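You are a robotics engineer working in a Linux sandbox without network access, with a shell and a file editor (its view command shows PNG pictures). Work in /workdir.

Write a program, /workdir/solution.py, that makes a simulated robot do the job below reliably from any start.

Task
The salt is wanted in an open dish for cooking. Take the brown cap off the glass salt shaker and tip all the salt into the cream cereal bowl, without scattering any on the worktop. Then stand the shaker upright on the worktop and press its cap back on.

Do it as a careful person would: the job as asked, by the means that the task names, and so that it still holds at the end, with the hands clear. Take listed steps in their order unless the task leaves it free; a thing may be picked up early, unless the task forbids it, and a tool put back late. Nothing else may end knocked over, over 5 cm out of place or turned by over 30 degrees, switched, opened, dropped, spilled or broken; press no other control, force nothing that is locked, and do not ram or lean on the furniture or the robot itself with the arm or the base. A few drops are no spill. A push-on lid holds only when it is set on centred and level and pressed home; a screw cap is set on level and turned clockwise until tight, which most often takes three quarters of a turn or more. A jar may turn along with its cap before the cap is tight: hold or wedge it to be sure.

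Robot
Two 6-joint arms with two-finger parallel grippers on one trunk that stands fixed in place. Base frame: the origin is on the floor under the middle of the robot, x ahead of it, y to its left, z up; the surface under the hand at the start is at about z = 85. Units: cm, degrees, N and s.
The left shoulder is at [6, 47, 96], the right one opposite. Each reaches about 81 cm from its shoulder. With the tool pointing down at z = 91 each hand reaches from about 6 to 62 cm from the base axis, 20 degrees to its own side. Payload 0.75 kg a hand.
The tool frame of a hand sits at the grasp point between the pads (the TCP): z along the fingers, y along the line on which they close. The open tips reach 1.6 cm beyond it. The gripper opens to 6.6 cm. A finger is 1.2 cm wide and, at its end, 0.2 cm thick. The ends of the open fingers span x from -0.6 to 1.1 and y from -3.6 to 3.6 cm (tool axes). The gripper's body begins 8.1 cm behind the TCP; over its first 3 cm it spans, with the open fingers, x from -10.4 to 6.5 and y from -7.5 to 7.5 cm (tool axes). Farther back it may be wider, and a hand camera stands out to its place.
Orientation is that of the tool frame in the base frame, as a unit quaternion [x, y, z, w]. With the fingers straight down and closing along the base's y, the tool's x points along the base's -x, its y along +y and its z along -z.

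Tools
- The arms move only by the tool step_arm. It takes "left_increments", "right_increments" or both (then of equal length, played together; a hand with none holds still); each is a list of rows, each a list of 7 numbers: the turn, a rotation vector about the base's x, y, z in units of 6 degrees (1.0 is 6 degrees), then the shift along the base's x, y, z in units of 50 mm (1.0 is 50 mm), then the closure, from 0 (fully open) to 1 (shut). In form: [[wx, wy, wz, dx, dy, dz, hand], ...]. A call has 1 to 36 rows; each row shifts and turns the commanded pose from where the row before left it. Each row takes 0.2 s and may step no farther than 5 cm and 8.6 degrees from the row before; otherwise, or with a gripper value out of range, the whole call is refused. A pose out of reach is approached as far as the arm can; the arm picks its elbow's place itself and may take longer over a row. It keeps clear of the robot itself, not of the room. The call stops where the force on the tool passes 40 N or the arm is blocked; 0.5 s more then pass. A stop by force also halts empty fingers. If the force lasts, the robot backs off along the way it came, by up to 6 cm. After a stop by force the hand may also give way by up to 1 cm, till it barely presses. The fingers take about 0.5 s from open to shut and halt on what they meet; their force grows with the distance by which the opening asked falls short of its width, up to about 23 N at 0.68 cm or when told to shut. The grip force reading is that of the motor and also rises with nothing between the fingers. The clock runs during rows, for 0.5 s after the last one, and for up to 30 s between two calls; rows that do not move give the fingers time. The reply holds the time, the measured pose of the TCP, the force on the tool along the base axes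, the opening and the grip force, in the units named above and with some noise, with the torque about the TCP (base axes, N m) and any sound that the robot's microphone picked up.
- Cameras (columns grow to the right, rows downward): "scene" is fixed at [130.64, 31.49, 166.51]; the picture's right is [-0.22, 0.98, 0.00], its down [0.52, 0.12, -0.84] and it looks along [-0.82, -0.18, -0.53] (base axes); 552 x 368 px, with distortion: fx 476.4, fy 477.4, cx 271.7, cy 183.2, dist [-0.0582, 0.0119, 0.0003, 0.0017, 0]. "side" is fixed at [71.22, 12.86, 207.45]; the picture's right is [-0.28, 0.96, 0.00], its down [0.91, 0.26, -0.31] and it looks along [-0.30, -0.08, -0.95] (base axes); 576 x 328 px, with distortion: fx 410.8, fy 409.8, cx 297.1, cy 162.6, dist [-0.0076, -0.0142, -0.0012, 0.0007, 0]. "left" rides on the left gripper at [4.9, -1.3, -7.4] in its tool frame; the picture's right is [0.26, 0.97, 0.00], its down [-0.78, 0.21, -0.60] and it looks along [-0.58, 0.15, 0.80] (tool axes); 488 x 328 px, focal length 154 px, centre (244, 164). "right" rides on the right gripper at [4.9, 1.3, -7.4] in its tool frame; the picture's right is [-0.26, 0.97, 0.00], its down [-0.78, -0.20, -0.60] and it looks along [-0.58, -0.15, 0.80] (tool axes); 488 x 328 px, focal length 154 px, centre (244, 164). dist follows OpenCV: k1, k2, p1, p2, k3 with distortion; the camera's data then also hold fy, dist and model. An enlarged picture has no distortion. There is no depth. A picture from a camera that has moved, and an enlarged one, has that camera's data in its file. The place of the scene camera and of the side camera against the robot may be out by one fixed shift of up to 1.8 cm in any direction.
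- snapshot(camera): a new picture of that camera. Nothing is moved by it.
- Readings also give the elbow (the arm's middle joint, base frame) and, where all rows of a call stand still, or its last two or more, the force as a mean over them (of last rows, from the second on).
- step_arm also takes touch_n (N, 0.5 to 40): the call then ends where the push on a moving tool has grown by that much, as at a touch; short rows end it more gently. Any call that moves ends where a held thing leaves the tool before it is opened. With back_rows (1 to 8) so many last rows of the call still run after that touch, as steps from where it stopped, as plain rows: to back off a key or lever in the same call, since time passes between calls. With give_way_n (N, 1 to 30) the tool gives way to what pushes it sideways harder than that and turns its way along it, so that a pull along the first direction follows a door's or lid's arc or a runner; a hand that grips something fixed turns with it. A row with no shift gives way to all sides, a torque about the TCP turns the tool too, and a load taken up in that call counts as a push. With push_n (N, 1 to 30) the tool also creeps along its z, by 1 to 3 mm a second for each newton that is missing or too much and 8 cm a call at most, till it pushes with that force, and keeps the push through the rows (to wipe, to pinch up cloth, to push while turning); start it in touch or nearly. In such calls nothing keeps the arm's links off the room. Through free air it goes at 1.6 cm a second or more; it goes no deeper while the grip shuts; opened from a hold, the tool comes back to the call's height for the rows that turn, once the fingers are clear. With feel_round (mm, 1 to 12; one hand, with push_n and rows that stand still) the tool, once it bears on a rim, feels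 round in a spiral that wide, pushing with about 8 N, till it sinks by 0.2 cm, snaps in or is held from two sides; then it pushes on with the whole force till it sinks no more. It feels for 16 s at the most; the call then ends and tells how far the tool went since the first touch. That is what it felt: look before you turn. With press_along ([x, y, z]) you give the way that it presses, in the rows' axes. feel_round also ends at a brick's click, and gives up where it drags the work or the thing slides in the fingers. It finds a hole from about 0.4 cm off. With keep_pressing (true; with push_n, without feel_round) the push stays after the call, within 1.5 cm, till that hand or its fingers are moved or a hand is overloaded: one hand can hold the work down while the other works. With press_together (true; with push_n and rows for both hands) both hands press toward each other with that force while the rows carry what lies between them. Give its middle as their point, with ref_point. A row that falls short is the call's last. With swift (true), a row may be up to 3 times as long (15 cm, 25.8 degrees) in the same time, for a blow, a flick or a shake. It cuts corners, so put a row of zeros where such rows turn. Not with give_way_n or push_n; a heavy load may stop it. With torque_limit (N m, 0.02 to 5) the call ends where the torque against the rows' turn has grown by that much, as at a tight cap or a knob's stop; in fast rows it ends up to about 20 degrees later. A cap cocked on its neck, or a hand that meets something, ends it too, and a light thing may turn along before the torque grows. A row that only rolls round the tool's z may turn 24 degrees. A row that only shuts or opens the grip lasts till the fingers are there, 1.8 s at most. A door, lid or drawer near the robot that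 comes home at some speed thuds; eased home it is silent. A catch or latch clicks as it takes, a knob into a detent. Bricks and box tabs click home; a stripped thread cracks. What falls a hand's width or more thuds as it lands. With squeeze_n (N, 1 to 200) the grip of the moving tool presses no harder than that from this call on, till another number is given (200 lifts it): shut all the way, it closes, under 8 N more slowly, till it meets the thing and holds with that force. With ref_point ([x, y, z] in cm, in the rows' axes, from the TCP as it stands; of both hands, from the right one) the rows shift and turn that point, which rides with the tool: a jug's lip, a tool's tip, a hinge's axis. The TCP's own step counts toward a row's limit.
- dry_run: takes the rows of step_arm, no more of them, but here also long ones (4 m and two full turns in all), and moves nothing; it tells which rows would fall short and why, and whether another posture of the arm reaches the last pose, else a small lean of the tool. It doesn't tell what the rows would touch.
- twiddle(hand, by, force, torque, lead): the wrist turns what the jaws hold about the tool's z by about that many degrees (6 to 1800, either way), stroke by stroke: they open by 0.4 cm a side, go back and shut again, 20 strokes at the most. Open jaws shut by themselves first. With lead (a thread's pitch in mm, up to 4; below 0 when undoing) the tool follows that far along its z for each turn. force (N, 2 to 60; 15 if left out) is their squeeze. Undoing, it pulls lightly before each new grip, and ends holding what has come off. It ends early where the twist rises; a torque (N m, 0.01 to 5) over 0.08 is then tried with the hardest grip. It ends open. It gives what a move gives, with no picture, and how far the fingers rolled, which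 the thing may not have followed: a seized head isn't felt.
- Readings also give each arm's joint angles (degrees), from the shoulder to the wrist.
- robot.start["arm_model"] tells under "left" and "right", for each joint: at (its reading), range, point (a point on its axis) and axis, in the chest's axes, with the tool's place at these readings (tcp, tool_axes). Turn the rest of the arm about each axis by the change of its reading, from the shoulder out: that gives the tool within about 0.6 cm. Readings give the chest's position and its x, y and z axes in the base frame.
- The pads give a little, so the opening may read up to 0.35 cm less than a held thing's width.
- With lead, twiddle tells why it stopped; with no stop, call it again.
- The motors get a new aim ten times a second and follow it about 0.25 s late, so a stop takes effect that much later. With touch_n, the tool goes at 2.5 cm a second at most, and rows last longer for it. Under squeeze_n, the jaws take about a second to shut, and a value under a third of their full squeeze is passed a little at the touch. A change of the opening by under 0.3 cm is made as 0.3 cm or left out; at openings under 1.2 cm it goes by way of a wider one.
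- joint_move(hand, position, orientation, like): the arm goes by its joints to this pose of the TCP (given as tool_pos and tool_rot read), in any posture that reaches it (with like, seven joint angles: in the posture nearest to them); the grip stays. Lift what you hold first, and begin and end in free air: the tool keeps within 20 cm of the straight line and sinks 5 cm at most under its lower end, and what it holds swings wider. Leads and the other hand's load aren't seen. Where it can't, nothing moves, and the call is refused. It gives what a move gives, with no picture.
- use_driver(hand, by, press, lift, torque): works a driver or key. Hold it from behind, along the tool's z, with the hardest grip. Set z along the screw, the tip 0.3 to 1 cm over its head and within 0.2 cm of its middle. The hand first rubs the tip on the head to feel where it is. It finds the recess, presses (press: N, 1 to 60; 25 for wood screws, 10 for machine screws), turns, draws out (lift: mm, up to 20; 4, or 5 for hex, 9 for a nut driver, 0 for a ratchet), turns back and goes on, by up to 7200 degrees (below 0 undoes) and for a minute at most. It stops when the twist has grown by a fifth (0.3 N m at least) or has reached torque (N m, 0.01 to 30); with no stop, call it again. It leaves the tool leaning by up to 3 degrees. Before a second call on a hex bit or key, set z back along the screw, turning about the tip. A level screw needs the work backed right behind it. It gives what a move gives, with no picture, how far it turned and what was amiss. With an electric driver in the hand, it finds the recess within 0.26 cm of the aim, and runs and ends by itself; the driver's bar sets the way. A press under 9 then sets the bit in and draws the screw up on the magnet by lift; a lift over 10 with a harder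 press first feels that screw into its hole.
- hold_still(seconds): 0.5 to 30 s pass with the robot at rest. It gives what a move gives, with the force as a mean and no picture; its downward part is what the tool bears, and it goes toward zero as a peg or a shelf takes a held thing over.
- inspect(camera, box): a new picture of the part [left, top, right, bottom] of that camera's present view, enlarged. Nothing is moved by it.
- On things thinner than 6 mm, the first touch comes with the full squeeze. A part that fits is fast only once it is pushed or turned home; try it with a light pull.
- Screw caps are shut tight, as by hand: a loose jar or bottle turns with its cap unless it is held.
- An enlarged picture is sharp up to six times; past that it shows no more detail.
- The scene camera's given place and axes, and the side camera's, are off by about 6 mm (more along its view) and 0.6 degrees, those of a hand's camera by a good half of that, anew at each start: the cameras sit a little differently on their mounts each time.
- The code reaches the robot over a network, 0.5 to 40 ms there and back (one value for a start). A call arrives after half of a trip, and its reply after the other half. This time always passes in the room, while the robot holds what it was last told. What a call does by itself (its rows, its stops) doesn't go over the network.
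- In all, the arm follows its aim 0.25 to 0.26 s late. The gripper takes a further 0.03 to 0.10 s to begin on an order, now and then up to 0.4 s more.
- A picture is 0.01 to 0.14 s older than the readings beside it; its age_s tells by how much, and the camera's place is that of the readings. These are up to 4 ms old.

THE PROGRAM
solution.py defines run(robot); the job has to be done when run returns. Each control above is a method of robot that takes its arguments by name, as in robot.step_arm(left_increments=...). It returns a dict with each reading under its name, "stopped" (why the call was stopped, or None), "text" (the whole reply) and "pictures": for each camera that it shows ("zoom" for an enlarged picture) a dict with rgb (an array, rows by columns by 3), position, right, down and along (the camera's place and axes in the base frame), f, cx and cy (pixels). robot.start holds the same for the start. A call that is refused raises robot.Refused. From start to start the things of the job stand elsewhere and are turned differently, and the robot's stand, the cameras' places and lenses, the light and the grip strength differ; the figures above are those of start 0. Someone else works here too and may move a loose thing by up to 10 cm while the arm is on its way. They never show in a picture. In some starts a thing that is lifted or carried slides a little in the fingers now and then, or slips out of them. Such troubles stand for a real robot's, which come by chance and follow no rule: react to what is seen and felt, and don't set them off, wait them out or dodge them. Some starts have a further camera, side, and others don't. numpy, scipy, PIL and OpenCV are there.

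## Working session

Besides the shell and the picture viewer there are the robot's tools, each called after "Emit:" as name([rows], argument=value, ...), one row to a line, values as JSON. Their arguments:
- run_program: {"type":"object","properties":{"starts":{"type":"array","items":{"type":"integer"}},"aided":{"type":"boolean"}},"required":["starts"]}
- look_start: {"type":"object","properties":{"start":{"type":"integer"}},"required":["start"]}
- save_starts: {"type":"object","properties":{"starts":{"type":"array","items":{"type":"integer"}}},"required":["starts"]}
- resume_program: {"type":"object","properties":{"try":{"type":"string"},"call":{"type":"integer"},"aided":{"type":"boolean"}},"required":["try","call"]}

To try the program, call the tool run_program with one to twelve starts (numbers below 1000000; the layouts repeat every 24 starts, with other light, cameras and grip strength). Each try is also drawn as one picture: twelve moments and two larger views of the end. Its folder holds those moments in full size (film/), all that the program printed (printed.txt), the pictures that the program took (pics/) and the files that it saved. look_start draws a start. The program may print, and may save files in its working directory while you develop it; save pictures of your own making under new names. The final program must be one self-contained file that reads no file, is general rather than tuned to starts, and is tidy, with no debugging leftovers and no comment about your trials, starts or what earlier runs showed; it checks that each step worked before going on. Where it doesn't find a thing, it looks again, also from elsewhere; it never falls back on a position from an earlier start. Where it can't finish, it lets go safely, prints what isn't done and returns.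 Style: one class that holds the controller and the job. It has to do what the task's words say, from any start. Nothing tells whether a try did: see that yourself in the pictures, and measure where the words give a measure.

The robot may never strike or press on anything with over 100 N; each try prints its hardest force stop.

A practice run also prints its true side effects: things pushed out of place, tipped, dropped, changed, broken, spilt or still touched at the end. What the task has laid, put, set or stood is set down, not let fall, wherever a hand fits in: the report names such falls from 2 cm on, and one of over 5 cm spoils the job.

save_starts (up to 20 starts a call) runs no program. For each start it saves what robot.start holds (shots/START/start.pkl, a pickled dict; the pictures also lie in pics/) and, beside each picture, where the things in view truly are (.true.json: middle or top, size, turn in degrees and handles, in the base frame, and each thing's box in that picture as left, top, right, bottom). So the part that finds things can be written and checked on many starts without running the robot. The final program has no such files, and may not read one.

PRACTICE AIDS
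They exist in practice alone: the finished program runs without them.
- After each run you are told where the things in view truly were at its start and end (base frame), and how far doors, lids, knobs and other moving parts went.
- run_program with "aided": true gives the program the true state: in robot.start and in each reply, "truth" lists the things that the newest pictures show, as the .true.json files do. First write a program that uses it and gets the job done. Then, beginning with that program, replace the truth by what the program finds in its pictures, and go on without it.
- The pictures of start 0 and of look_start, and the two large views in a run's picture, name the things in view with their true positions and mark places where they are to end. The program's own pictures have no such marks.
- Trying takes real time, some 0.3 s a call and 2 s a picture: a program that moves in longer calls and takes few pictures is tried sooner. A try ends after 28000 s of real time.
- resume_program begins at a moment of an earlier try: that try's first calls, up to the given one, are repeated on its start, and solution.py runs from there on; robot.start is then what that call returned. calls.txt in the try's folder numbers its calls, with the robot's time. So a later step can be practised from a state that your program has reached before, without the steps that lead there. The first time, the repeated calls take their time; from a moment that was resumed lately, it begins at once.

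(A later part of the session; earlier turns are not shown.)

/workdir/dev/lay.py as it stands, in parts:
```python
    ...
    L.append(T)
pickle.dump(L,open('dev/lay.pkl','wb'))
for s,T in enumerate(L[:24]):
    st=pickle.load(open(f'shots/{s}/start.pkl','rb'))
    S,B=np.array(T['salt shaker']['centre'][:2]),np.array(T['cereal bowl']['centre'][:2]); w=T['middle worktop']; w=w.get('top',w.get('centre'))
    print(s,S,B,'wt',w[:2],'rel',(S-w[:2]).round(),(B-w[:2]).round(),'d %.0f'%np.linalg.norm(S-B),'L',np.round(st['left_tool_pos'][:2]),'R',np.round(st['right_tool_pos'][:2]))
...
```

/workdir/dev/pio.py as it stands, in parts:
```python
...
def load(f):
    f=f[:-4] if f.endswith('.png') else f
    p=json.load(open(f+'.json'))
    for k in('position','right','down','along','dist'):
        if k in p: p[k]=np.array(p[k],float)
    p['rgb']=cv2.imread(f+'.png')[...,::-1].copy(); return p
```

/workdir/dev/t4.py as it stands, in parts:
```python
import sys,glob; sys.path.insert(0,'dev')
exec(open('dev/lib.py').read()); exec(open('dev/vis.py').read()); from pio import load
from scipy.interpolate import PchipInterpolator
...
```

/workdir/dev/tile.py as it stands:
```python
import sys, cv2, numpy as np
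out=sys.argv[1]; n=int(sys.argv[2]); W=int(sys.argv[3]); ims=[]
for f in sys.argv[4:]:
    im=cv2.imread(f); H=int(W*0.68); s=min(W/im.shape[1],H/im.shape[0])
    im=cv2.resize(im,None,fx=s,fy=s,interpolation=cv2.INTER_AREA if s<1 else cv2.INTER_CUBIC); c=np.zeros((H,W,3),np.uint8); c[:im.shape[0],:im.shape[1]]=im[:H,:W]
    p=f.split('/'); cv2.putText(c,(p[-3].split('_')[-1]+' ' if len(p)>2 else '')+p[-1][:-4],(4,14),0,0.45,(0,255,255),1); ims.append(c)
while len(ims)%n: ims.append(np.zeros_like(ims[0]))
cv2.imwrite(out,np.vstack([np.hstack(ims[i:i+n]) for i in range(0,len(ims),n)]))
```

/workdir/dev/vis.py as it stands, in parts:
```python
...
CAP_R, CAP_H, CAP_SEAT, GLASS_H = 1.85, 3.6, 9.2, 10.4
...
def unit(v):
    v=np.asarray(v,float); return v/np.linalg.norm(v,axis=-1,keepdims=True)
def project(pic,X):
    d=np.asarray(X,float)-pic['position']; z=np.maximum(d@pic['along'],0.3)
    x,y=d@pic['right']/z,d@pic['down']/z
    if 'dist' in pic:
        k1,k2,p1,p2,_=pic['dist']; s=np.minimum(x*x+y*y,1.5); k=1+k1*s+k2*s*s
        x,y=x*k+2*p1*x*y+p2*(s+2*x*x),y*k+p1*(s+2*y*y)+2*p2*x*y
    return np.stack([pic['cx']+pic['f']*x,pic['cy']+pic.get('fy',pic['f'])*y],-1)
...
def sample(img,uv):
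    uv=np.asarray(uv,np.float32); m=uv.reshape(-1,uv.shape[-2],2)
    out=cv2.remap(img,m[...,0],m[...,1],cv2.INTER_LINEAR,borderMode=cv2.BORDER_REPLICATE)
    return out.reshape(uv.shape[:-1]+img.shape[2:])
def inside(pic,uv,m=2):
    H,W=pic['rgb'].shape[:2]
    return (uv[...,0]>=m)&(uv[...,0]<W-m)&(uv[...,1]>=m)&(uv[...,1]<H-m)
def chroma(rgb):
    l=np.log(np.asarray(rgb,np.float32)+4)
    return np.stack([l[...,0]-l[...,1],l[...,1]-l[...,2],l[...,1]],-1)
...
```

```bash
cd /workdir; cat > dev/plan0.py <<'E'
import numpy as np,pickle,sys
from scipy.spatial.transform import Rotation as Rot
np.set_printoptions(precision=1,suppress=True,linewidth=200)
SH={'left':np.array([6,47,96.]),'right':np.array([6,-47,96.])}; L1,L2,L3=30.6,30.,20.
def tool_R(yaw,pitch,roll=0):
    a=np.stack(np.broadcast_arrays(yaw,np.add(pitch,90.),roll),-1)
    return Rot.from_euler('ZYZ',a.reshape(-1,3),degrees=True).as_matrix().reshape(a.shape[:-1]+(3,3))
def ik(h,p,R):
    d=p-L3*R[...,2]-SH[h]; r=np.linalg.norm(d,axis=-1); az=np.degrees(np.arctan2(d[...,1],d[...,0])); el=np.degrees(np.arcsin(d[...,2]/r))
    e1=el+np.degrees(np.arccos(np.clip((r*r+L1**2-L2**2)/(2*r*L1),-1,1))); e2=el-np.degrees(np.arccos(np.clip((r*r+L2**2-L1**2)/(2*r*L2),-1,1)))
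    M=np.swapaxes(tool_R(az,-e2),-1,-2)@R
    w=Rot.from_matrix(M.reshape(-1,3,3)).as_euler('ZYZ',degrees=True).reshape(M.shape[:-2]+(3,))
    return np.concatenate([np.stack([az,e1,e2],-1),w],-1),r
def slack(h,p,R):
    q,r=ik(h,p,R)
    return np.min([58-r,r-24,(q[...,4]-10)/3,(118-q[...,4])/3,(170-abs(q[...,3]))/5,(170-abs(q[...,5]))/5],0)
HULL=np.array([[.3,s*y,z,r] for s in(1,-1) for y,z,r in((3.4,.5,1),(4,-3,1.7),(4.5,-6,2.5),(5.3,-9.7,2.8))]+[[0,0,-9.7,3],[4.2,0,-8.5,2.6],[-5,0,-10.5,3],[-9.5,0,-10.5,3.2],[0,0,-14,3.8],[0,0,-19,3.8]])
def clear(p,R,B):
    X=p[...,None,:]+np.einsum('...ij,kj->...ki',R,HULL[:,:3])
    dr=np.linalg.norm(X[...,:2]-B,axis=-1)-7.5; dz=X[...,2]-91.8
    return (np.hypot(np.maximum(dr,0),np.maximum(dz,0))-HULL[:,3]).min(-1)
def grip(h,W,B,height,pitch):
    rad=np.degrees(np.arctan2(W[:,1]-SH[h][1],W[:,0]-6)); yaw=np.arange(-130,131,4.)
    R=np.broadcast_to(tool_R(yaw,pitch),(len(W),len(yaw),3,3)); d=tool_R(yaw,0)[...,2]
    p=np.c_[W,85+height+0*W[:,0]][:,None]+0*d
    m=np.min([np.minimum(slack(h,p-d*b+[0,0,u],R),clear(p-d*b+[0,0,u],R,B)-.5) for b,u in((.3,0),(3,1),(9,10))],0)
    return yaw,m,yaw[None]-rad[:,None]
def pour(h,B,side):
    rad=np.degrees(np.arctan2(B[1]-SH[h][1],B[0]-6)); best=(-9,0)
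    for off in np.arange(10,55,5)*side:
        roll=np.array([0,45,90,135,180])*side; R=tool_R(rad+off,[15,15,15,12,8],roll)
        p=np.r_[B,85]+np.outer([19,17.5,13,13,15],[0,0,1])-R@[-3.2,0,-.5]
        q,r=ik(h,p,R); m=slack(h,p,R).min() if abs(np.diff(q[:,5])).max()<120 else -9
        best=max(best,(round(m,1),round(rad+off)))
    return best
def options(W,B):
    out={}
    for hold,opn in(('right','left'),('left','right')):
        yaw,m1,off=grip(hold,W,B,7.1,15); _,m2,_=grip(opn,W,B,11.8,25)
        sep=abs((yaw[:,None]-yaw[None]+180)%360-180)
        for side in(-1,1):
            mm=np.where(off*side>0,m1,-9); M=np.minimum(np.minimum(mm[:,:,None],m2[:,None,:]),(sep-115)/4); M=M.reshape(len(W),-1); i=M.argmax(1)
            out[hold[0],side]=(M.max(1),yaw[i//len(yaw)],yaw[i%len(yaw)],pour(hold,B,side))
    return out
if __name__=='__main__':
  for s,T in enumerate(pickle.load(open('dev/lay.pkl','rb'))[:24]):
    S,B=np.array(T['salt shaker']['centre'][:2]),np.array(T['cereal bowl']['centre'][:2])
    G=np.array([[x,y] for x in np.arange(41,62,3.) for y in np.arange(B[1]-8,max(S[1],B[1]+22),3.) if np.hypot(x-B[0],y-B[1])>13]); W=np.vstack([S,G])
    o=options(W,B); line='%2d %s %s'%(s,S,B)
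    for k,(m,y1,y2,p) in o.items():
        i=m.argmax(); line+=' | %s%+d here %4.1f (%d,%d) best %4.1f %s pour %4.1f'%(*k,m[0],y1[0],y2[0],m[i],W[i].round(),p[0]) if p[0]>0 else ' | -'
    print(line); print('      carry',[(h,grip(h,W[:1],B,7.1,15)[1].max().round(1)) for h in SH])
E
time python dev/plan0.py | paste - - | sed 's/np.float64//g; s/      carry//'
```

```text
 0 [50.5 -4.8] [ 42.5 -18.7] | r-1 here -1.1 (14,-98) best  3.5 [41.  0.] pour  9.2 | r+1 here -1.0 (110,-98) best  2.1 [59.  0.] pour  9.2 | - | -	 [('left', (5.1)), ('right', (1.3))]
 1 [52.  10.7] [47.5 -2.1] | r-1 here -1.4 (18,-106) best  3.0 [41. 17.] pour 10.0 | r+1 here -3.1 (54,-110) best  0.1 [41. 17.] pour 10.0 | l-1 here  1.5 (-106,42) best  4.2 [41. 14.] pour  8.1 | l+1 here -0.8 (-34,78) best  1.7 [41. 11.] pour  8.1	 [('left', (4.2)), ('right', (-1.4))]
 2 [46.  15.9] [ 40.7 -16.2] | r-1 here  2.2 (46,-114) best  7.1 [41. 12.] pour  9.3 | r+1 here  2.4 (70,-114) best  3.3 [41. 15.] pour  9.3 | l-1 here  0.9 (-122,50) best  7.2 [41.  6.] pour  2.4 | l+1 here -1.0 (-30,82) best  3.5 [41.  6.] pour  2.4	 [('left', (8.3)), ('right', (2.4))]
 3 [46.9 12.8] [39.  -9.1] | r-1 here  1.7 (26,-114) best  2.8 [41. 10.] pour 10.0 | r+1 here  0.7 (86,-114) best  2.5 [59. -2.] pour 10.0 | l-1 here  2.5 (-114,42) best  5.7 [41. 10.] pour  7.5 | l+1 here -0.1 (-30,86) best  2.3 [41. 10.] pour  7.5	 [('left', (8.9)), ('right', (1.7))]
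 4 [57.2 10. ] [ 39.9 -13.9] | r-1 here  0.6 (38,-94) best  4.4 [41.  8.] pour  9.4 | r+1 here  0.6 (58,-94) best  2.1 [59.  2.] pour  9.4 | l-1 here -0.9 (-102,50) best  7.2 [41.  8.] pour  4.7 | l+1 here -2.8 (-34,70) best  3.2 [41.  8.] pour  4.7	 [('left', (8.7)), ('right', (0.6))]
 5 [33.1 10.2] [48.9  0.8] | r-1 here  6.7 (22,-122) best  6.7 [33. 10.] pour  8.2 | r+1 here  2.5 (78,-130) best  2.5 [33. 10.] pour  8.2 | l-1 here  6.1 (-106,34) best  6.1 [33. 10.] pour  9.3 | l+1 here  3.8 (-22,110) best  3.8 [33. 10.] pour  9.3	 [('left', (7.1)), ('right', (6.7))]
 6 [43.8 -2.7] [ 34.5 -16.3] | r-1 here -0.7 (2,-114) best  2.2 [41.  3.] pour  6.8 | r+1 here  0.3 (122,-110) best  4.6 [56.  3.] pour  6.8 | l-1 here  4.0 (-106,106) best  6.6 [53. -3.] pour  4.8 | l+1 here  3.5 (-38,106) best  4.5 [44. -0.] pour  4.8	 [('left', (6.2)), ('right', (1.2))]
 7 [52.  -6.1] [ 37.9 -10. ] | r-1 here -3.1 (6,-98) best  3.0 [41.  9.] pour  9.7 | r+1 here  1.3 (106,-82) best  2.7 [59.  0.] pour  9.7 | l-1 here  2.2 (-86,58) best  5.8 [41.  9.] pour  7.4 | l+1 here -1.2 (-46,66) best  2.7 [41.  9.] pour  7.4	 [('left', (2.2)), ('right', (1.3))]
 8 [59.1 -1.6] [ 42.5 -10.3] | r-1 here -3.1 (18,-86) best  4.2 [41.  9.] pour 10.3 | r+1 here  0.2 (82,-70) best  0.8 [59. -3.] pour 10.3 | l-1 here  3.4 (-66,66) best  6.1 [41.  9.] pour  5.6 | l+1 here  0.2 (-38,78) best  2.1 [44.  9.] pour  5.6	 [('left', (4.4)), ('right', (0.2))]
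 9 [53.2 -6.1] [ 43.5 -23.4] | r-1 here -0.5 (30,-86) best  3.2 [41. -4.] pour  8.9 | r+1 here  0.1 (106,-82) best  1.5 [59. -4.] pour  8.9 | - | -	 [('left', (5.3)), ('right', (4.2))]
10 [37.3 18.8] [ 43.4 -11.1] | r-1 here  3.8 (50,-118) best  5.4 [41. 14.] pour 10.3 | r+1 here  3.5 (82,-122) best  3.5 [37. 19.] pour 10.3 | l-1 here  2.1 (-126,78) best  6.4 [41.  8.] pour  4.9 | l+1 here -1.1 (-18,94) best  2.2 [41. 11.] pour  4.9	 [('left', (6.4)), ('right', (3.8))]
11 [47.  -3.9] [ 42.1 -27.2] | r-1 here  2.8 (30,-98) best  4.2 [41. -5.] pour  6.2 | r+1 here  1.6 (114,-102) best  2.4 [56. -5.] pour  6.2 | - | -	 [('left', (8.4)), ('right', (8.5))]
12 [46.8 14.6] [42.2 -6.1] | r-1 here  1.0 (30,-114) best  2.8 [41. 13.] pour 10.9 | r+1 here -0.5 (58,-118) best  1.3 [59. -2.] pour 10.9 | l-1 here  1.4 (-118,66) best  4.8 [41. 10.] pour  8.2 | l+1 here -0.8 (-30,82) best  1.7 [41. 10.] pour  8.2	 [('left', (8.7)), ('right', (1.0))]
13 [54.1  4.1] [ 45.5 -12.5] | r-1 here -0.5 (18,-98) best  4.8 [41.  6.] pour 10.4 | r+1 here -0.8 (94,-98) best  0.4 [59.  6.] pour 10.4 | l-1 here  2.3 (-94,34) best  6.9 [41.  6.] pour  3.0 | l+1 here  0.2 (-34,82) best  2.2 [41.  6.] pour  3.0	 [('left', (7.7)), ('right', (0.5))]
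14 [36.1 20.5] [48.  -5.8] | r-1 here  2.7 (50,-122) best  4.8 [41. 13.] pour 10.9 | r+1 here  2.7 (82,-122) best  2.7 [36. 20.] pour 10.9 | l-1 here  1.2 (-130,54) best  6.1 [41. 10.] pour  6.1 | l+1 here -1.8 (-14,94) best  1.9 [41. 10.] pour  6.1	 [('left', (5.9)), ('right', (2.7))]
15 [44.  -1.3] [ 64.1 -26.4] | r-1 here  4.2 (30,-102) best  4.7 [41. -1.] pour  9.9 | r+1 here  8.8 (94,-90) best  8.9 [41. -1.] pour  9.9 | - | -	 [('left', (9.2)), ('right', (9.4))]
16 [49.3 10.8] [ 56.2 -13.5] | r-1 here  4.2 (38,-102) best  7.2 [41.  8.] pour 10.8 | r+1 here  3.2 (66,-102) best  5.3 [41.  8.] pour 10.8 | - | -	 [('left', (9.1)), ('right', (4.2))]
17 [47.  10.3] [ 51.1 -15.8] | r-1 here  5.2 (34,-102) best  7.2 [41.  9.] pour 11.0 | r+1 here  3.5 (66,-106) best  4.4 [41.  9.] pour 11.0 | - | -	 [('left', (9.1)), ('right', (5.5))]
18 [66.3  9.9] [43.7 -9.6] | r-1 here -5.3 (42,-86) best  4.4 [41.  9.] pour 10.6 | r+1 here -5.3 (46,-86) best  0.7 [59. -6.] pour 10.6 | l-1 here -7.1 (-94,42) best  6.3 [41.  9.] pour  5.5 | l+1 here -7.8 (-30,54) best  2.1 [41.  9.] pour  5.5	 [('left', (5.4)), ('right', (-5.3))]
19 [48.2 -2. ] [ 60.9 -16.9] | r-1 here  2.9 (30,-98) best  5.8 [41.  2.] pour  9.7 | r+1 here  2.9 (62,-98) best  6.5 [41.  2.] pour  9.7 | - | -	 [('left', (8.7)), ('right', (8.0))]
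20 [45.3 -2.2] [ 41.2 -30.9] | r-1 here  4.0 (30,-102) best  4.2 [41. -3.] pour  4.0 | r+1 here  4.5 (110,-98) best  4.6 [47. -3.] pour  4.0 | - | -	 [('left', (9.1)), ('right', (9.3))]
21 [33.6 12.3] [ 59.3 -13.9] | r-1 here  8.2 (34,-114) best  8.2 [34. 12.] pour  9.6 | r+1 here  8.4 (94,-114) best  8.4 [34. 12.] pour  9.6 | - | -	 [('left', (6.9)), ('right', (8.4))]
22 [64.6  9.1] [54.3 -6.3] | r-1 here -3.5 (42,-86) best  7.2 [41. 10.] pour  9.2 | r+1 here -3.5 (46,-86) best  3.9 [ 41. -14.] pour  9.2 | l-1 here -5.4 (-94,42) best  6.7 [41. 10.] pour  2.5 | l+1 here -6.6 (-30,62) best  4.0 [41. -2.] pour  2.5	 [('left', (6.0)), ('right', (-3.5))]
23 [60.2  9.9] [42.7 -2.3] | r-1 here -1.3 (42,-90) best  1.4 [41. 17.] pour 11.0 | r+1 here -1.2 (54,-90) best  1.5 [59. -4.] pour 11.0 | l-1 here -2.9 (-98,46) best  4.2 [41. 14.] pour  9.9 | l+1 here -4.2 (-34,66) best  1.5 [41. 11.] pour  9.9	 [('left', (8.2)), ('right', (-1.2))]
real	0m5.518s
user	0m5.402s
sys	0m0.193s
```

```bash
cd /workdir; cd runs/011_start17/pics; python ../../../dev/tile.py /workdir/dev/t.png 3 560 100_zoom.png 109_zoom.png 113_zoom.png 114_zoom.png 115_right.png 119_right.png
```

```text
(no output)
```

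View /workdir/dev/t.png

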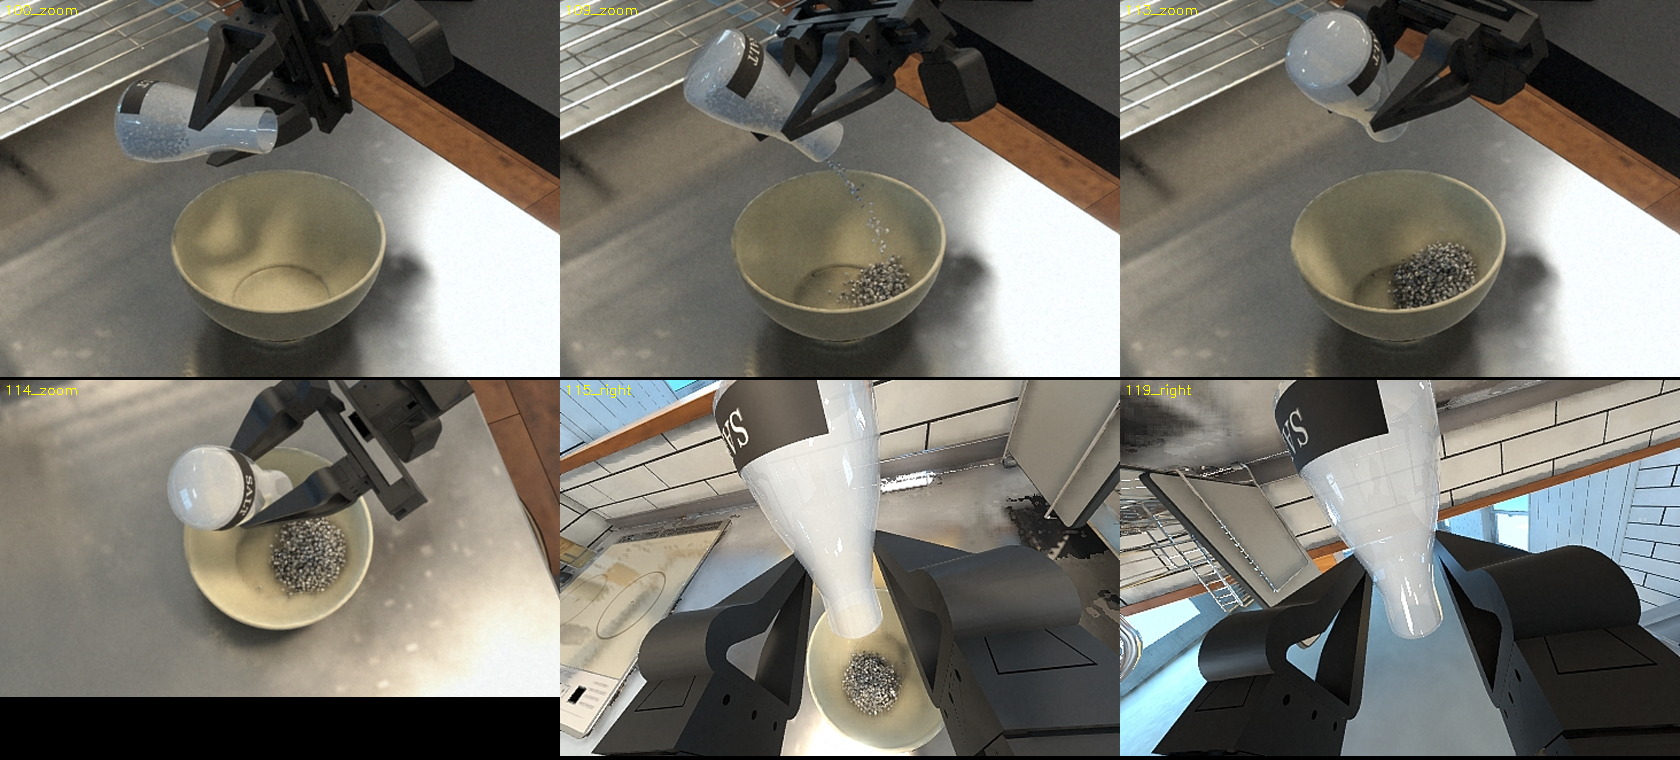

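```bash
cd /workdir; cat > dev/t5.py <<'E'
import sys; sys.path.insert(0,'dev')
exec(open('dev/lib.py').read()); exec(open('dev/vis.py').read()); from pio import load
im0=cv2.imread('runs/011_start17/pics/119_right.png'); out=[]
for roll,pitch,back,side,H in [(0,15,10,0,17),(0,15,8,8,17),(0,35,5,0,19),(45,15,6,0,17),(45,15,6,-5,17),(70,15,0,0,17),(70,15,5,0,17),(70,15,5,-5,17),(70,25,5,0,17),(70,25,5,-5,19),(85,15,5,0,17),(85,25,4,-4,18)]:
    R=tool_R(0,pitch,-roll); p=np.array([-back,-side,H])-R@[-3.2,0,-.5]
    cam=dict(position=p+R@[4.9,1.3,-7.4],right=R@[-.26,.97,0],down=R@[-.78,-.2,-.6],along=R@[-.58,-.15,.8],f=154,cx=244,cy=164)
    a=np.linspace(0,6.28,60); im=im0.copy()
    for r,h,c in((7.5,6.8,(0,255,0)),(3.2,0,(0,0,255))):
        for u,v in project(cam,np.c_[r*np.cos(a),r*np.sin(a),h+0*a]): cv2.circle(im,(int(u),int(v)),2,c,-1)
    cv2.putText(im,str((roll,pitch,back,side,H)),(5,320),0,.6,(0,255,255),1); out.append(im)
cv2.imwrite('dev/t.png',np.vstack([np.hstack(out[i:i+3]) for i in range(0,12,3)]))
E
python dev/t5.py
```

```text
(no output)
```

View /workdir/dev/t.png

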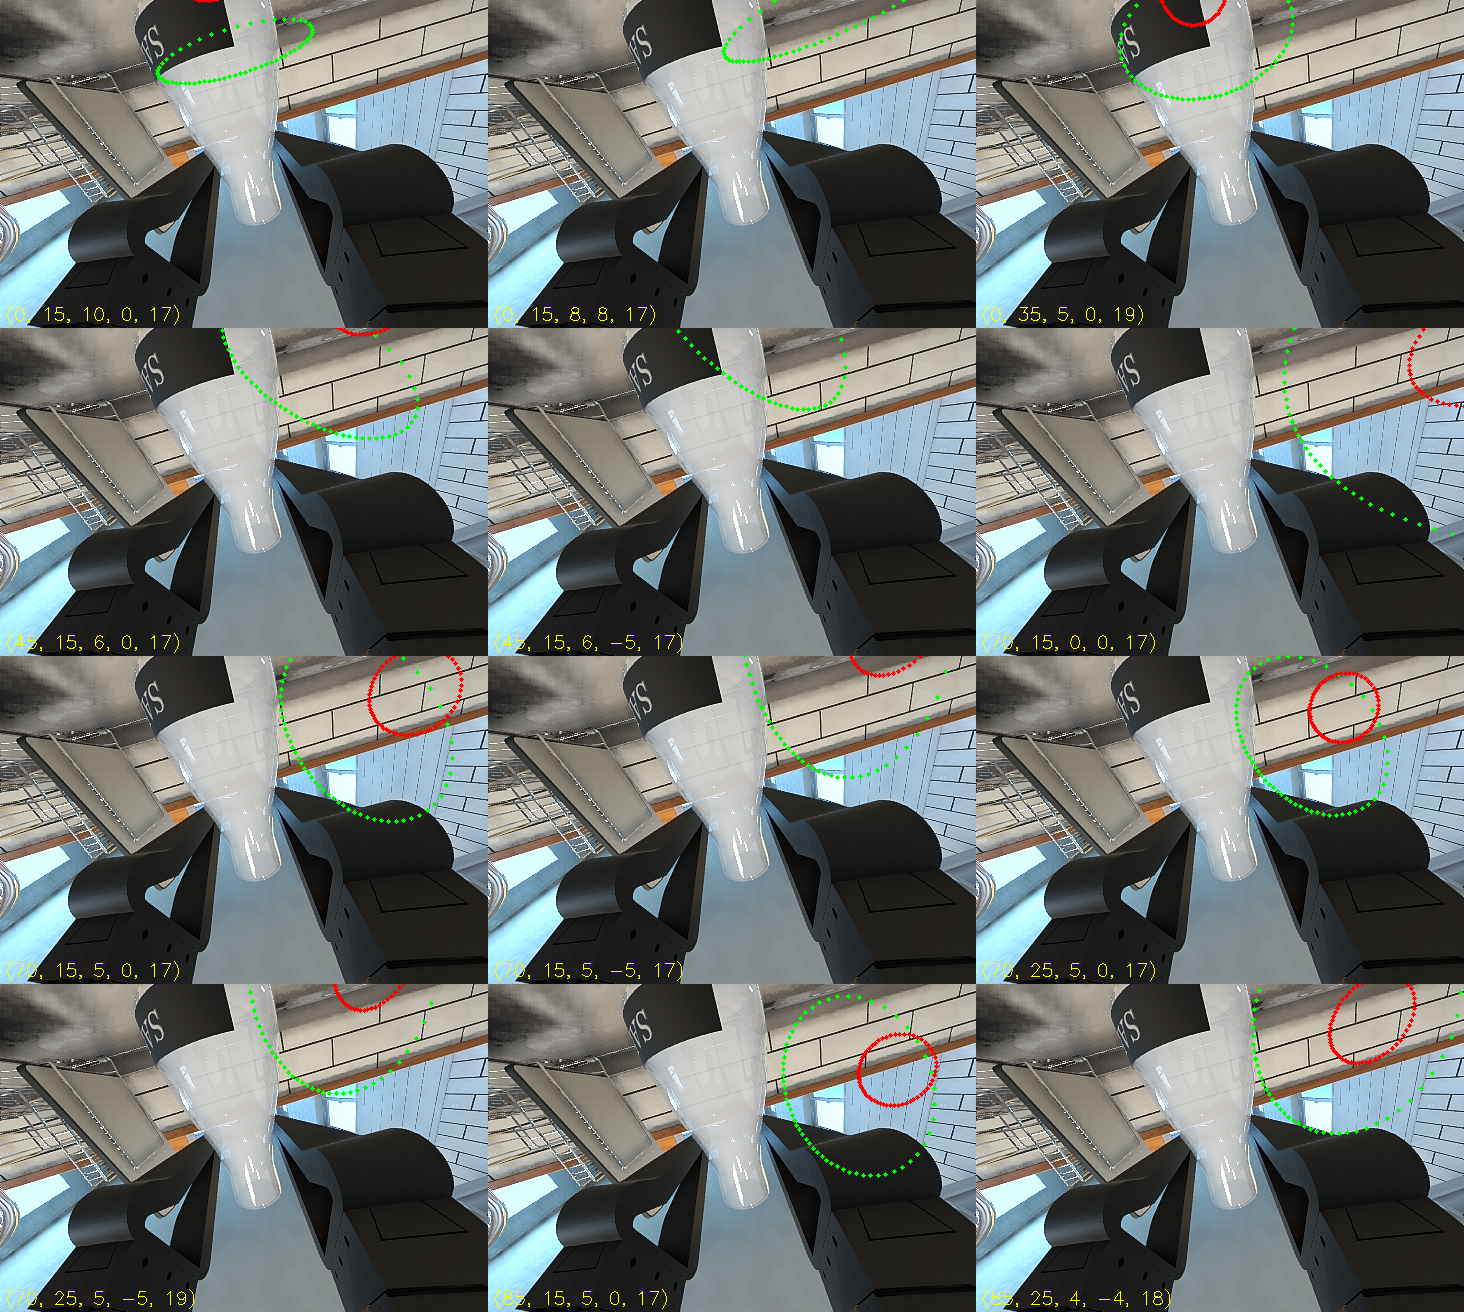

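```bash
cd /workdir; cat > dev/t6.py <<'E'
import sys; sys.path.insert(0,'dev')
exec(open('dev/lib.py').read()); exec(open('dev/vis.py').read()); from pio import load
L=pickle.load(open('dev/lay.pkl','rb')); tiles={'scene':[],'side':[]}; st=[]
for s in range(40):
    B=np.array(L[s]['cereal bowl']['centre'])+[0,0,3.4]; S=np.array(L[s]['lid']['centre'])
    for c in('scene','side'):
        p=load(f'shots/{s}/pics/000_{c}.png'); g=np.arange(-14,14,.2); X,Y=np.meshgrid(g,g)
        im=sample(p['rgb'],project(p,B+np.stack([X,Y,0*X],-1))); tiles[c].append(im)
        ch=chroma(cv2.GaussianBlur(im,(0,0),2))[np.hypot(X,Y)<5]; st.append(np.r_[np.median(ch,0),ch.std(0)])
st=np.array(st); print(np.percentile(st,[0,5,50,95,100],axis=0))
t=tiles['scene']+tiles['side']; cv2.imwrite('dev/t.png',np.vstack([np.hstack(t[i:i+10]) for i in range(0,80,10)])[...,::-1])
E
python dev/t6.py
```

```text
[[0.   0.04 4.63 0.   0.01 0.  ]
 [0.02 0.17 4.89 0.01 0.01 0.05]
 [0.09 0.24 5.28 0.02 0.02 0.08]
 [0.14 0.29 5.51 0.04 0.05 0.16]
 [0.17 0.32 5.55 0.05 0.08 0.2 ]]
```

View /workdir/dev/t.png

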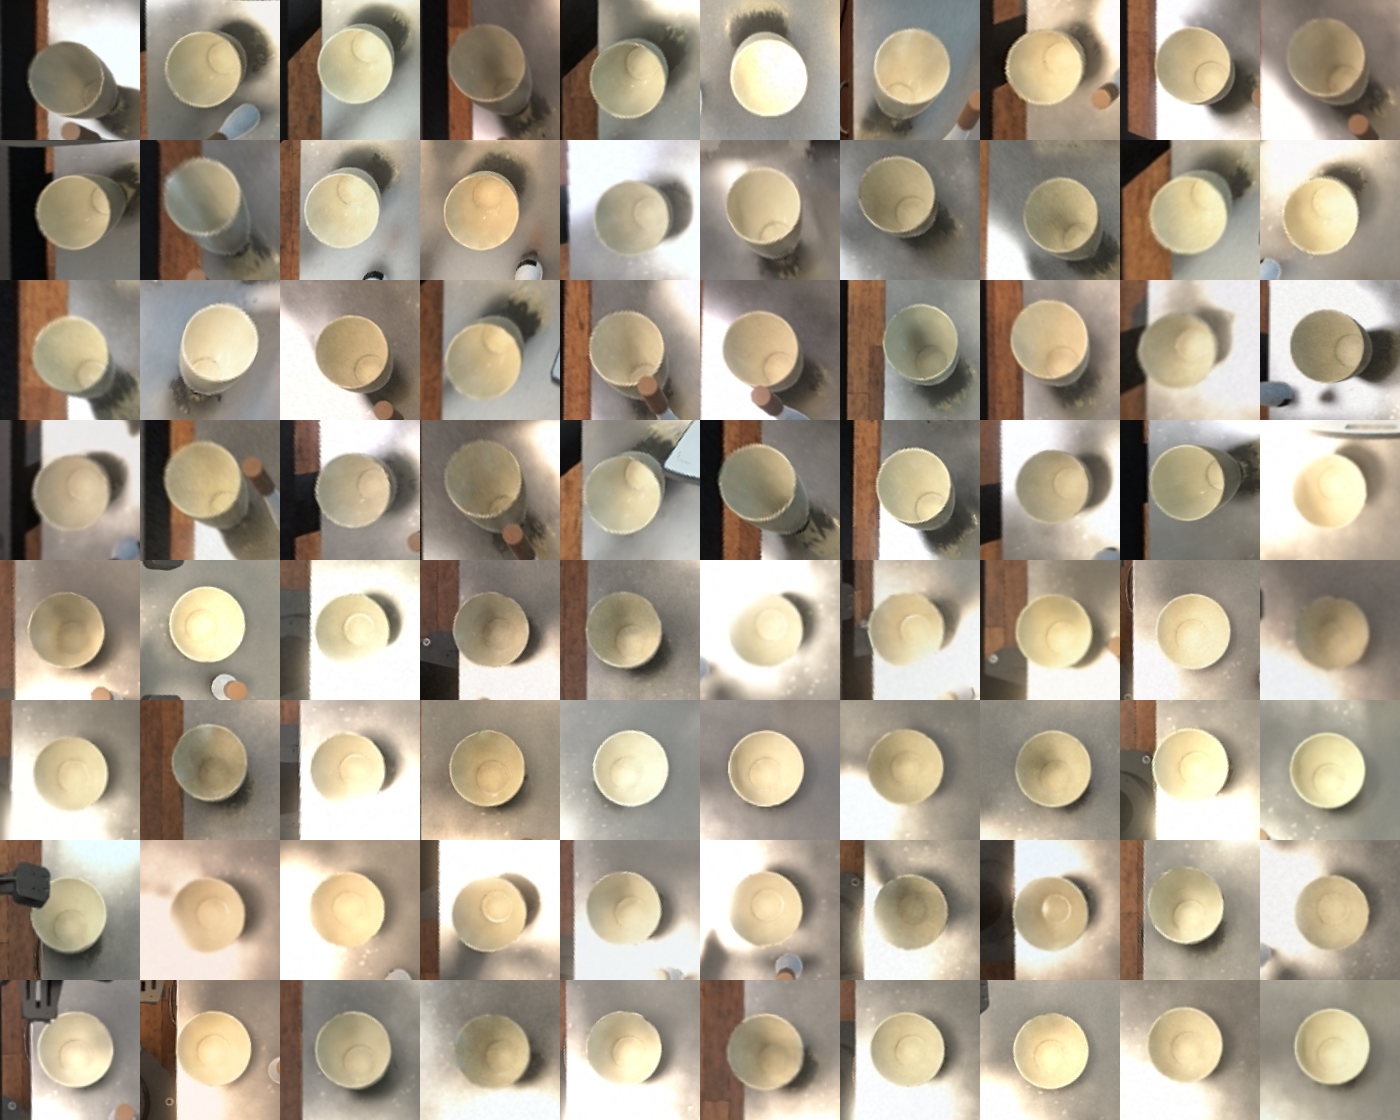

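```bash
cd /workdir; cat > dev/scan.py <<'E'
TOP=85.; BOWL_R,BOWL_H=7.4,6.8
def level_grid(lo,hi,z,step):
    x,y=np.meshgrid(np.arange(lo[0],hi[0],step),np.arange(lo[1],hi[1],step),indexing='ij')
    return np.stack([x,y,z+0*x],-1)
def peaks(score,grid,count,apart):
    out=[]; score=score.copy()
    for _ in range(count):
        i=np.unravel_index(score.argmax(),score.shape); out.append((score[i],grid[i]))
        score[np.linalg.norm(grid-grid[i],axis=-1)<apart]=0
    return out
def rim_scores(pic,grid):
    step=grid[1,0,0]-grid[0,0,0]; uv=project(pic,grid); seen=inside(pic,uv)
    view=np.log(sample(cv2.GaussianBlur(pic['rgb'],(0,0),0.6).astype(np.float32),uv)+20)
    yellow=view[...,1]-view[...,2]
    view=np.dstack([view.mean(2),2*yellow,2*(view[...,0]-view[...,1])])
    gx,gy=(gaussian_filter(view,(.8,.8,0),order=o)/step for o in((1,0,0),(0,1,0)))
    xx,xy,yy=(gx*gx).sum(2),(gx*gy).sum(2),(gy*gy).sum(2)
    total=np.zeros(seen.shape); n=48
    for a in np.arange(n)*2*np.pi/n:
        c,s=np.cos(a),np.sin(a)
        across=np.sqrt(np.abs(c*c*xx+2*c*s*xy+s*s*yy)); along=np.sqrt(np.abs(s*s*xx-2*c*s*xy+c*c*yy))
        e=np.maximum(across-1.5*along,0); e=(e/(e+0.06)*seen).astype(np.float32)
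        total+=cv2.warpAffine(e,np.float32([[1,0,-s*BOWL_R/step],[0,1,-c*BOWL_R/step]]),e.shape[::-1])/n
    k=int(9/step); red=cv2.blur(view[...,2]/2,(k,k)); yel=cv2.blur(yellow,(k,k))
    return total*np.exp(-0.5*(((red-0.07)/0.16)**2+((yel-0.22)/0.25)**2))
def cap_scores(pic,grid):
    eye=pic['position']; v=unit(grid-eye); e1=unit(np.cross(v,pic['down'])); e2=np.cross(v,e1)
    scale=pic['f']/np.median(np.linalg.norm(grid-eye,axis=-1))
    c=chroma(cv2.GaussianBlur(pic['rgb'],(0,0),max(0.7,0.15*scale)))
    def ring(r,n): return np.array([sample(c,project(pic,grid+r*CAP_R*(np.cos(a)*e1+np.sin(a)*e2))) for a in np.arange(n)*2*np.pi/n])
    core=np.concatenate([ring(0,1),ring(0.6,8)]); tone=np.median(core,0)
    def alike(s): d=(s-tone)/[0.07,0.08,0.6]; return np.exp(-0.5*(d*d).sum(-1)).mean(0)
    r,y=tone[...,0],tone[...,1]
    brown=np.exp(-0.5*(((r-0.36)/0.14)**2+((y-0.30)/0.14)**2+((r-y-0.06)/0.1)**2))
    return brown*np.maximum(alike(core)-alike(ring(1.7,12)),0)*inside(pic,project(pic,grid)),tone
E
cat > dev/t7.py <<'E'
import sys; sys.path.insert(0,'dev')
from scipy.ndimage import gaussian_filter
exec(open('dev/lib.py').read()); exec(open('dev/vis.py').read()); exec(open('dev/scan.py').read()); from pio import load
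L=pickle.load(open('dev/lay.pkl','rb')); t0=time.time()
for s in range(40):
    B=np.array(L[s]['cereal bowl']['centre'])+[0,0,3.4]; S=np.array(L[s]['lid']['centre']); line='%2d'%s
    for c in('scene','side'):
        p=load(f'shots/{s}/pics/000_{c}.png')
        g=level_grid((15,-55),(90,50),91.8,0.35); k=peaks(rim_scores(p,g),g,3,6)
        line+=' | B '+' '.join(('*' if np.linalg.norm(P-B)<4 else '')+'%.2f'%v for v,P in k)+' e %.1f'%np.linalg.norm(k[0][1]-B)
        g=level_grid((24,-45),(82,40),96,0.5); sc,tone=cap_scores(p,g); k=peaks(sc,g,3,4)
        line+=' C '+' '.join(('*' if np.linalg.norm(P-S)<4 else '')+'%.2f'%v for v,P in k)+' e %.1f'%np.linalg.norm(k[0][1]-S)+str(tone.reshape(-1,3)[sc.argmax()])
    print(line)
print(time.time()-t0)
E
python dev/t7.py
```

```text
 0 | B *0.75 0.39 0.37 e 1.6 C 0.44 0.44 0.43 e 44.0[0.39 0.31 4.16] | B *0.75 0.33 0.30 e 0.6 C 0.65 0.59 0.58 e 24.8[0.32 0.27 4.66]
 1 | B *0.82 0.50 0.43 e 1.4 C 0.69 0.64 0.53 e 22.4[0.39 0.34 4.43] | B *0.82 0.36 0.31 e 1.3 C 0.65 0.60 0.58 e 27.0[0.34 0.31 4.08]
 2 | B *0.81 0.41 0.34 e 1.1 C 0.63 0.54 0.50 e 19.6[0.4  0.35 4.41] | B *0.64 0.33 0.29 e 0.4 C 0.46 0.45 0.40 e 22.7[0.34 0.33 4.26]
 3 | B *0.74 0.40 0.31 e 2.0 C *0.56 0.44 0.35 e 3.1[0.31 0.2  4.53] | B *0.79 0.33 0.28 e 0.2 C 0.62 0.49 0.46 e 19.7[0.36 0.28 4.14]
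 4 | B *0.80 0.36 0.30 e 2.3 C 0.76 0.52 0.52 e 51.0[0.36 0.31 4.33] | B *0.81 0.38 0.31 e 1.5 C 0.49 0.49 0.47 e 35.5[0.29 0.25 4.47]
 5 | B *0.64 0.35 0.28 e 1.6 C *0.54 0.46 0.44 e 2.5[0.27 0.28 5.17] | B *0.63 0.29 0.28 e 1.0 C 0.51 0.49 0.48 e 9.8[0.29 0.25 4.62]
 6 | B *0.82 0.42 0.39 e 1.0 C *0.72 0.08 0.07 e 1.3[0.3  0.28 4.55] | B *0.68 0.35 0.25 e 1.0 C 0.65 0.61 0.60 e 19.1[0.31 0.29 4.34]
 7 | B *0.79 0.36 0.33 e 1.3 C 0.60 0.48 0.48 e 26.6[0.42 0.37 4.4 ] | B *0.76 0.33 0.31 e 0.6 C 0.52 0.50 0.49 e 29.7[0.36 0.31 4.57]
 8 | B *0.82 0.33 0.31 e 1.1 C 0.79 0.68 0.64 e 30.7[0.37 0.3  4.31] | B *0.82 0.36 0.34 e 0.9 C 0.68 0.60 *0.56 e 29.8[0.35 0.33 4.  ]
 9 | B *0.68 0.33 0.29 e 2.4 C *0.84 0.35 0.19 e 3.1[0.31 0.27 4.74] | B *0.67 0.27 0.25 e 0.6 C 0.70 0.68 0.64 e 39.3[0.35 0.27 4.49]
10 | B *0.88 0.34 0.34 e 0.9 C *0.37 0.21 0.19 e 0.7[0.22 0.24 4.12] | B *0.81 0.39 0.32 e 0.6 C 0.61 0.58 0.51 e 20.8[0.38 0.33 3.97]
11 | B *0.69 0.33 0.32 e 3.6 C 0.73 0.59 0.58 e 21.9[0.38 0.3  4.53] | B *0.77 0.33 0.31 e 1.6 C 0.58 0.56 0.52 e 20.5[0.33 0.28 4.42]
12 | B *0.80 0.34 0.31 e 1.7 C 0.58 0.55 *0.50 e 39.8[0.34 0.29 4.38] | B *0.65 0.30 0.30 e 0.6 C 0.70 0.60 0.59 e 58.7[0.36 0.32 4.8 ]
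13 | B *0.69 0.37 0.37 e 1.9 C *0.79 0.65 0.55 e 2.8[0.36 0.34 4.73] | B *0.71 0.36 0.35 e 0.8 C *0.61 0.60 0.56 e 0.8[0.3  0.33 4.82]
14 | B *0.74 0.35 0.31 e 1.6 C *0.80 0.74 0.74 e 2.7[0.35 0.3  4.56] | B *0.79 0.26 0.26 e 0.6 C 0.71 0.60 0.58 e 23.8[0.38 0.33 3.89]
15 | B *0.81 0.29 0.28 e 1.5 C 0.71 0.63 0.54 e 9.0[0.36 0.31 4.78] | B *0.85 0.32 0.26 e 0.8 C 0.47 0.45 0.44 e 34.7[0.31 0.22 4.67]
16 | B 0.82 0.29 0.28 e 4.0 C 0.70 0.66 0.65 e 22.1[0.31 0.26 4.36] | B *0.81 0.32 0.26 e 1.1 C 0.48 0.47 0.38 e 23.9[0.3  0.28 4.29]
17 | B *0.82 0.33 0.28 e 2.3 C 0.74 0.69 0.65 e 27.3[0.39 0.32 4.42] | B *0.79 0.33 0.29 e 0.5 C 0.61 0.56 0.51 e 22.9[0.32 0.27 4.45]
18 | B *0.78 0.34 0.32 e 1.2 C 0.48 0.46 0.40 e 54.4[0.34 0.32 4.67] | B *0.75 0.34 0.32 e 0.9 C 0.61 0.50 0.47 e 39.6[0.35 0.33 4.57]
19 | B *0.82 0.38 0.33 e 2.1 C 0.72 0.65 0.58 e 33.8[0.38 0.34 4.56] | B *0.84 0.30 0.27 e 0.4 C 0.56 0.43 0.38 e 38.1[0.35 0.3  4.59]
20 | B *0.80 0.35 0.30 e 0.8 C 0.59 0.55 0.53 e 11.7[0.37 0.26 4.66] | B *0.73 0.34 0.30 e 1.1 C 0.62 0.56 0.53 e 39.3[0.34 0.3  4.56]
21 | B *0.78 0.39 0.36 e 2.5 C 0.55 0.43 0.42 e 26.5[0.41 0.31 4.53] | B *0.69 0.28 0.27 e 1.1 C *0.77 0.65 0.57 e 2.7[0.31 0.26 4.48]
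22 | B *0.78 0.35 0.32 e 0.4 C 0.73 *0.73 0.69 e 32.2[0.4  0.32 4.72] | B *0.80 0.29 0.28 e 0.5 C *0.76 0.62 0.55 e 0.7[0.33 0.33 4.9 ]
23 | B *0.75 0.35 0.33 e 2.7 C 0.70 0.64 0.64 e 51.8[0.35 0.29 4.35] | B *0.73 0.36 0.30 e 0.9 C *0.65 0.59 0.58 e 1.6[0.28 0.29 4.84]
24 | B *0.76 0.35 0.27 e 0.9 C 0.63 *0.63 0.60 e 21.1[0.37 0.28 4.72] | B *0.79 0.32 0.23 e 1.3 C 0.50 0.49 0.42 e 29.6[0.29 0.25 4.44]
25 | B *0.81 0.32 0.31 e 2.1 C 0.66 0.61 0.60 e 20.8[0.39 0.28 4.69] | B *0.77 0.29 0.27 e 1.1 C *0.62 0.52 0.49 e 1.5[0.26 0.25 4.93]
26 | B *0.69 0.31 0.26 e 2.4 C 0.55 0.53 0.51 e 62.1[0.36 0.28 4.45] | B *0.73 0.31 0.28 e 0.4 C *0.64 0.59 0.58 e 1.6[0.27 0.27 4.57]
27 | B *0.75 0.34 0.32 e 2.2 C *0.85 0.65 0.57 e 2.3[0.3  0.26 4.83] | B *0.76 0.31 0.29 e 0.7 C *0.76 0.63 0.60 e 1.2[0.3  0.28 4.67]
28 | B *0.71 0.30 0.27 e 2.9 C 0.74 0.64 0.61 e 41.9[0.34 0.28 4.35] | B *0.79 0.32 0.29 e 1.1 C 0.59 0.55 0.49 e 49.0[0.36 0.29 4.51]
29 | B *0.88 0.35 0.33 e 1.1 C 0.61 0.58 0.56 e 36.3[0.37 0.29 4.34] | B *0.82 0.33 0.29 e 0.7 C 0.59 0.54 0.49 e 31.8[0.34 0.27 4.37]
30 | B *0.71 0.28 0.26 e 0.5 C 0.75 0.69 0.66 e 15.7[0.34 0.27 4.16] | B *0.76 0.29 0.27 e 1.2 C 0.68 0.66 *0.58 e 20.5[0.36 0.3  4.34]
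31 | B *0.78 0.44 0.32 e 2.5 C 0.74 0.69 0.68 e 41.5[0.35 0.27 4.5 ] | B *0.77 0.32 0.30 e 0.9 C 0.60 *0.57 0.53 e 25.8[0.33 0.3  4.21]
32 | B *0.81 0.39 0.31 e 0.5 C 0.76 0.76 0.63 e 21.6[0.38 0.32 4.38] | B *0.81 0.27 0.26 e 0.5 C *0.57 0.56 0.51 e 0.6[0.25 0.25 4.71]
33 | B *0.67 0.32 0.31 e 2.4 C 0.69 0.49 0.25 e 4.0[0.3  0.26 4.66] | B *0.71 0.28 0.26 e 0.6 C 0.63 0.57 0.56 e 24.7[0.31 0.29 4.56]
34 | B *0.70 0.32 0.30 e 1.7 C 0.80 0.57 0.55 e 54.3[0.37 0.32 4.6 ] | B *0.78 0.34 0.33 e 1.2 C 0.63 0.58 0.55 e 18.5[0.36 0.32 4.54]
35 | B *0.78 0.40 0.31 e 3.2 C 0.66 0.63 0.57 e 15.8[0.41 0.34 4.59] | B *0.76 0.34 0.30 e 1.3 C 0.65 0.57 0.50 e 26.5[0.34 0.28 4.34]
36 | B *0.85 0.33 0.30 e 1.2 C 0.67 0.65 0.63 e 18.0[0.33 0.24 4.63] | B *0.84 0.34 0.30 e 0.6 C 0.65 0.56 0.54 e 22.4[0.33 0.27 4.04]
37 | B *0.77 0.41 0.33 e 0.9 C 0.82 0.74 0.66 e 52.2[0.34 0.29 4.62] | B *0.83 0.32 0.31 e 0.2 C 0.68 0.65 0.59 e 36.9[0.36 0.31 4.62]
38 | B *0.84 0.36 0.30 e 1.5 C *0.21 *0.07 0.03 e 2.8[0.18 0.19 4.37] | B *0.83 0.36 0.34 e 1.7 C 0.62 0.57 0.52 e 13.5[0.35 0.29 4.14]
39 | B *0.79 0.30 0.29 e 0.5 C 0.64 *0.62 0.59 e 30.6[0.37 0.29 4.63] | B *0.84 0.31 0.24 e 1.0 C 0.50 0.44 0.39 e 44.7[0.34 0.26 4.58]
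12.261752367019653
```

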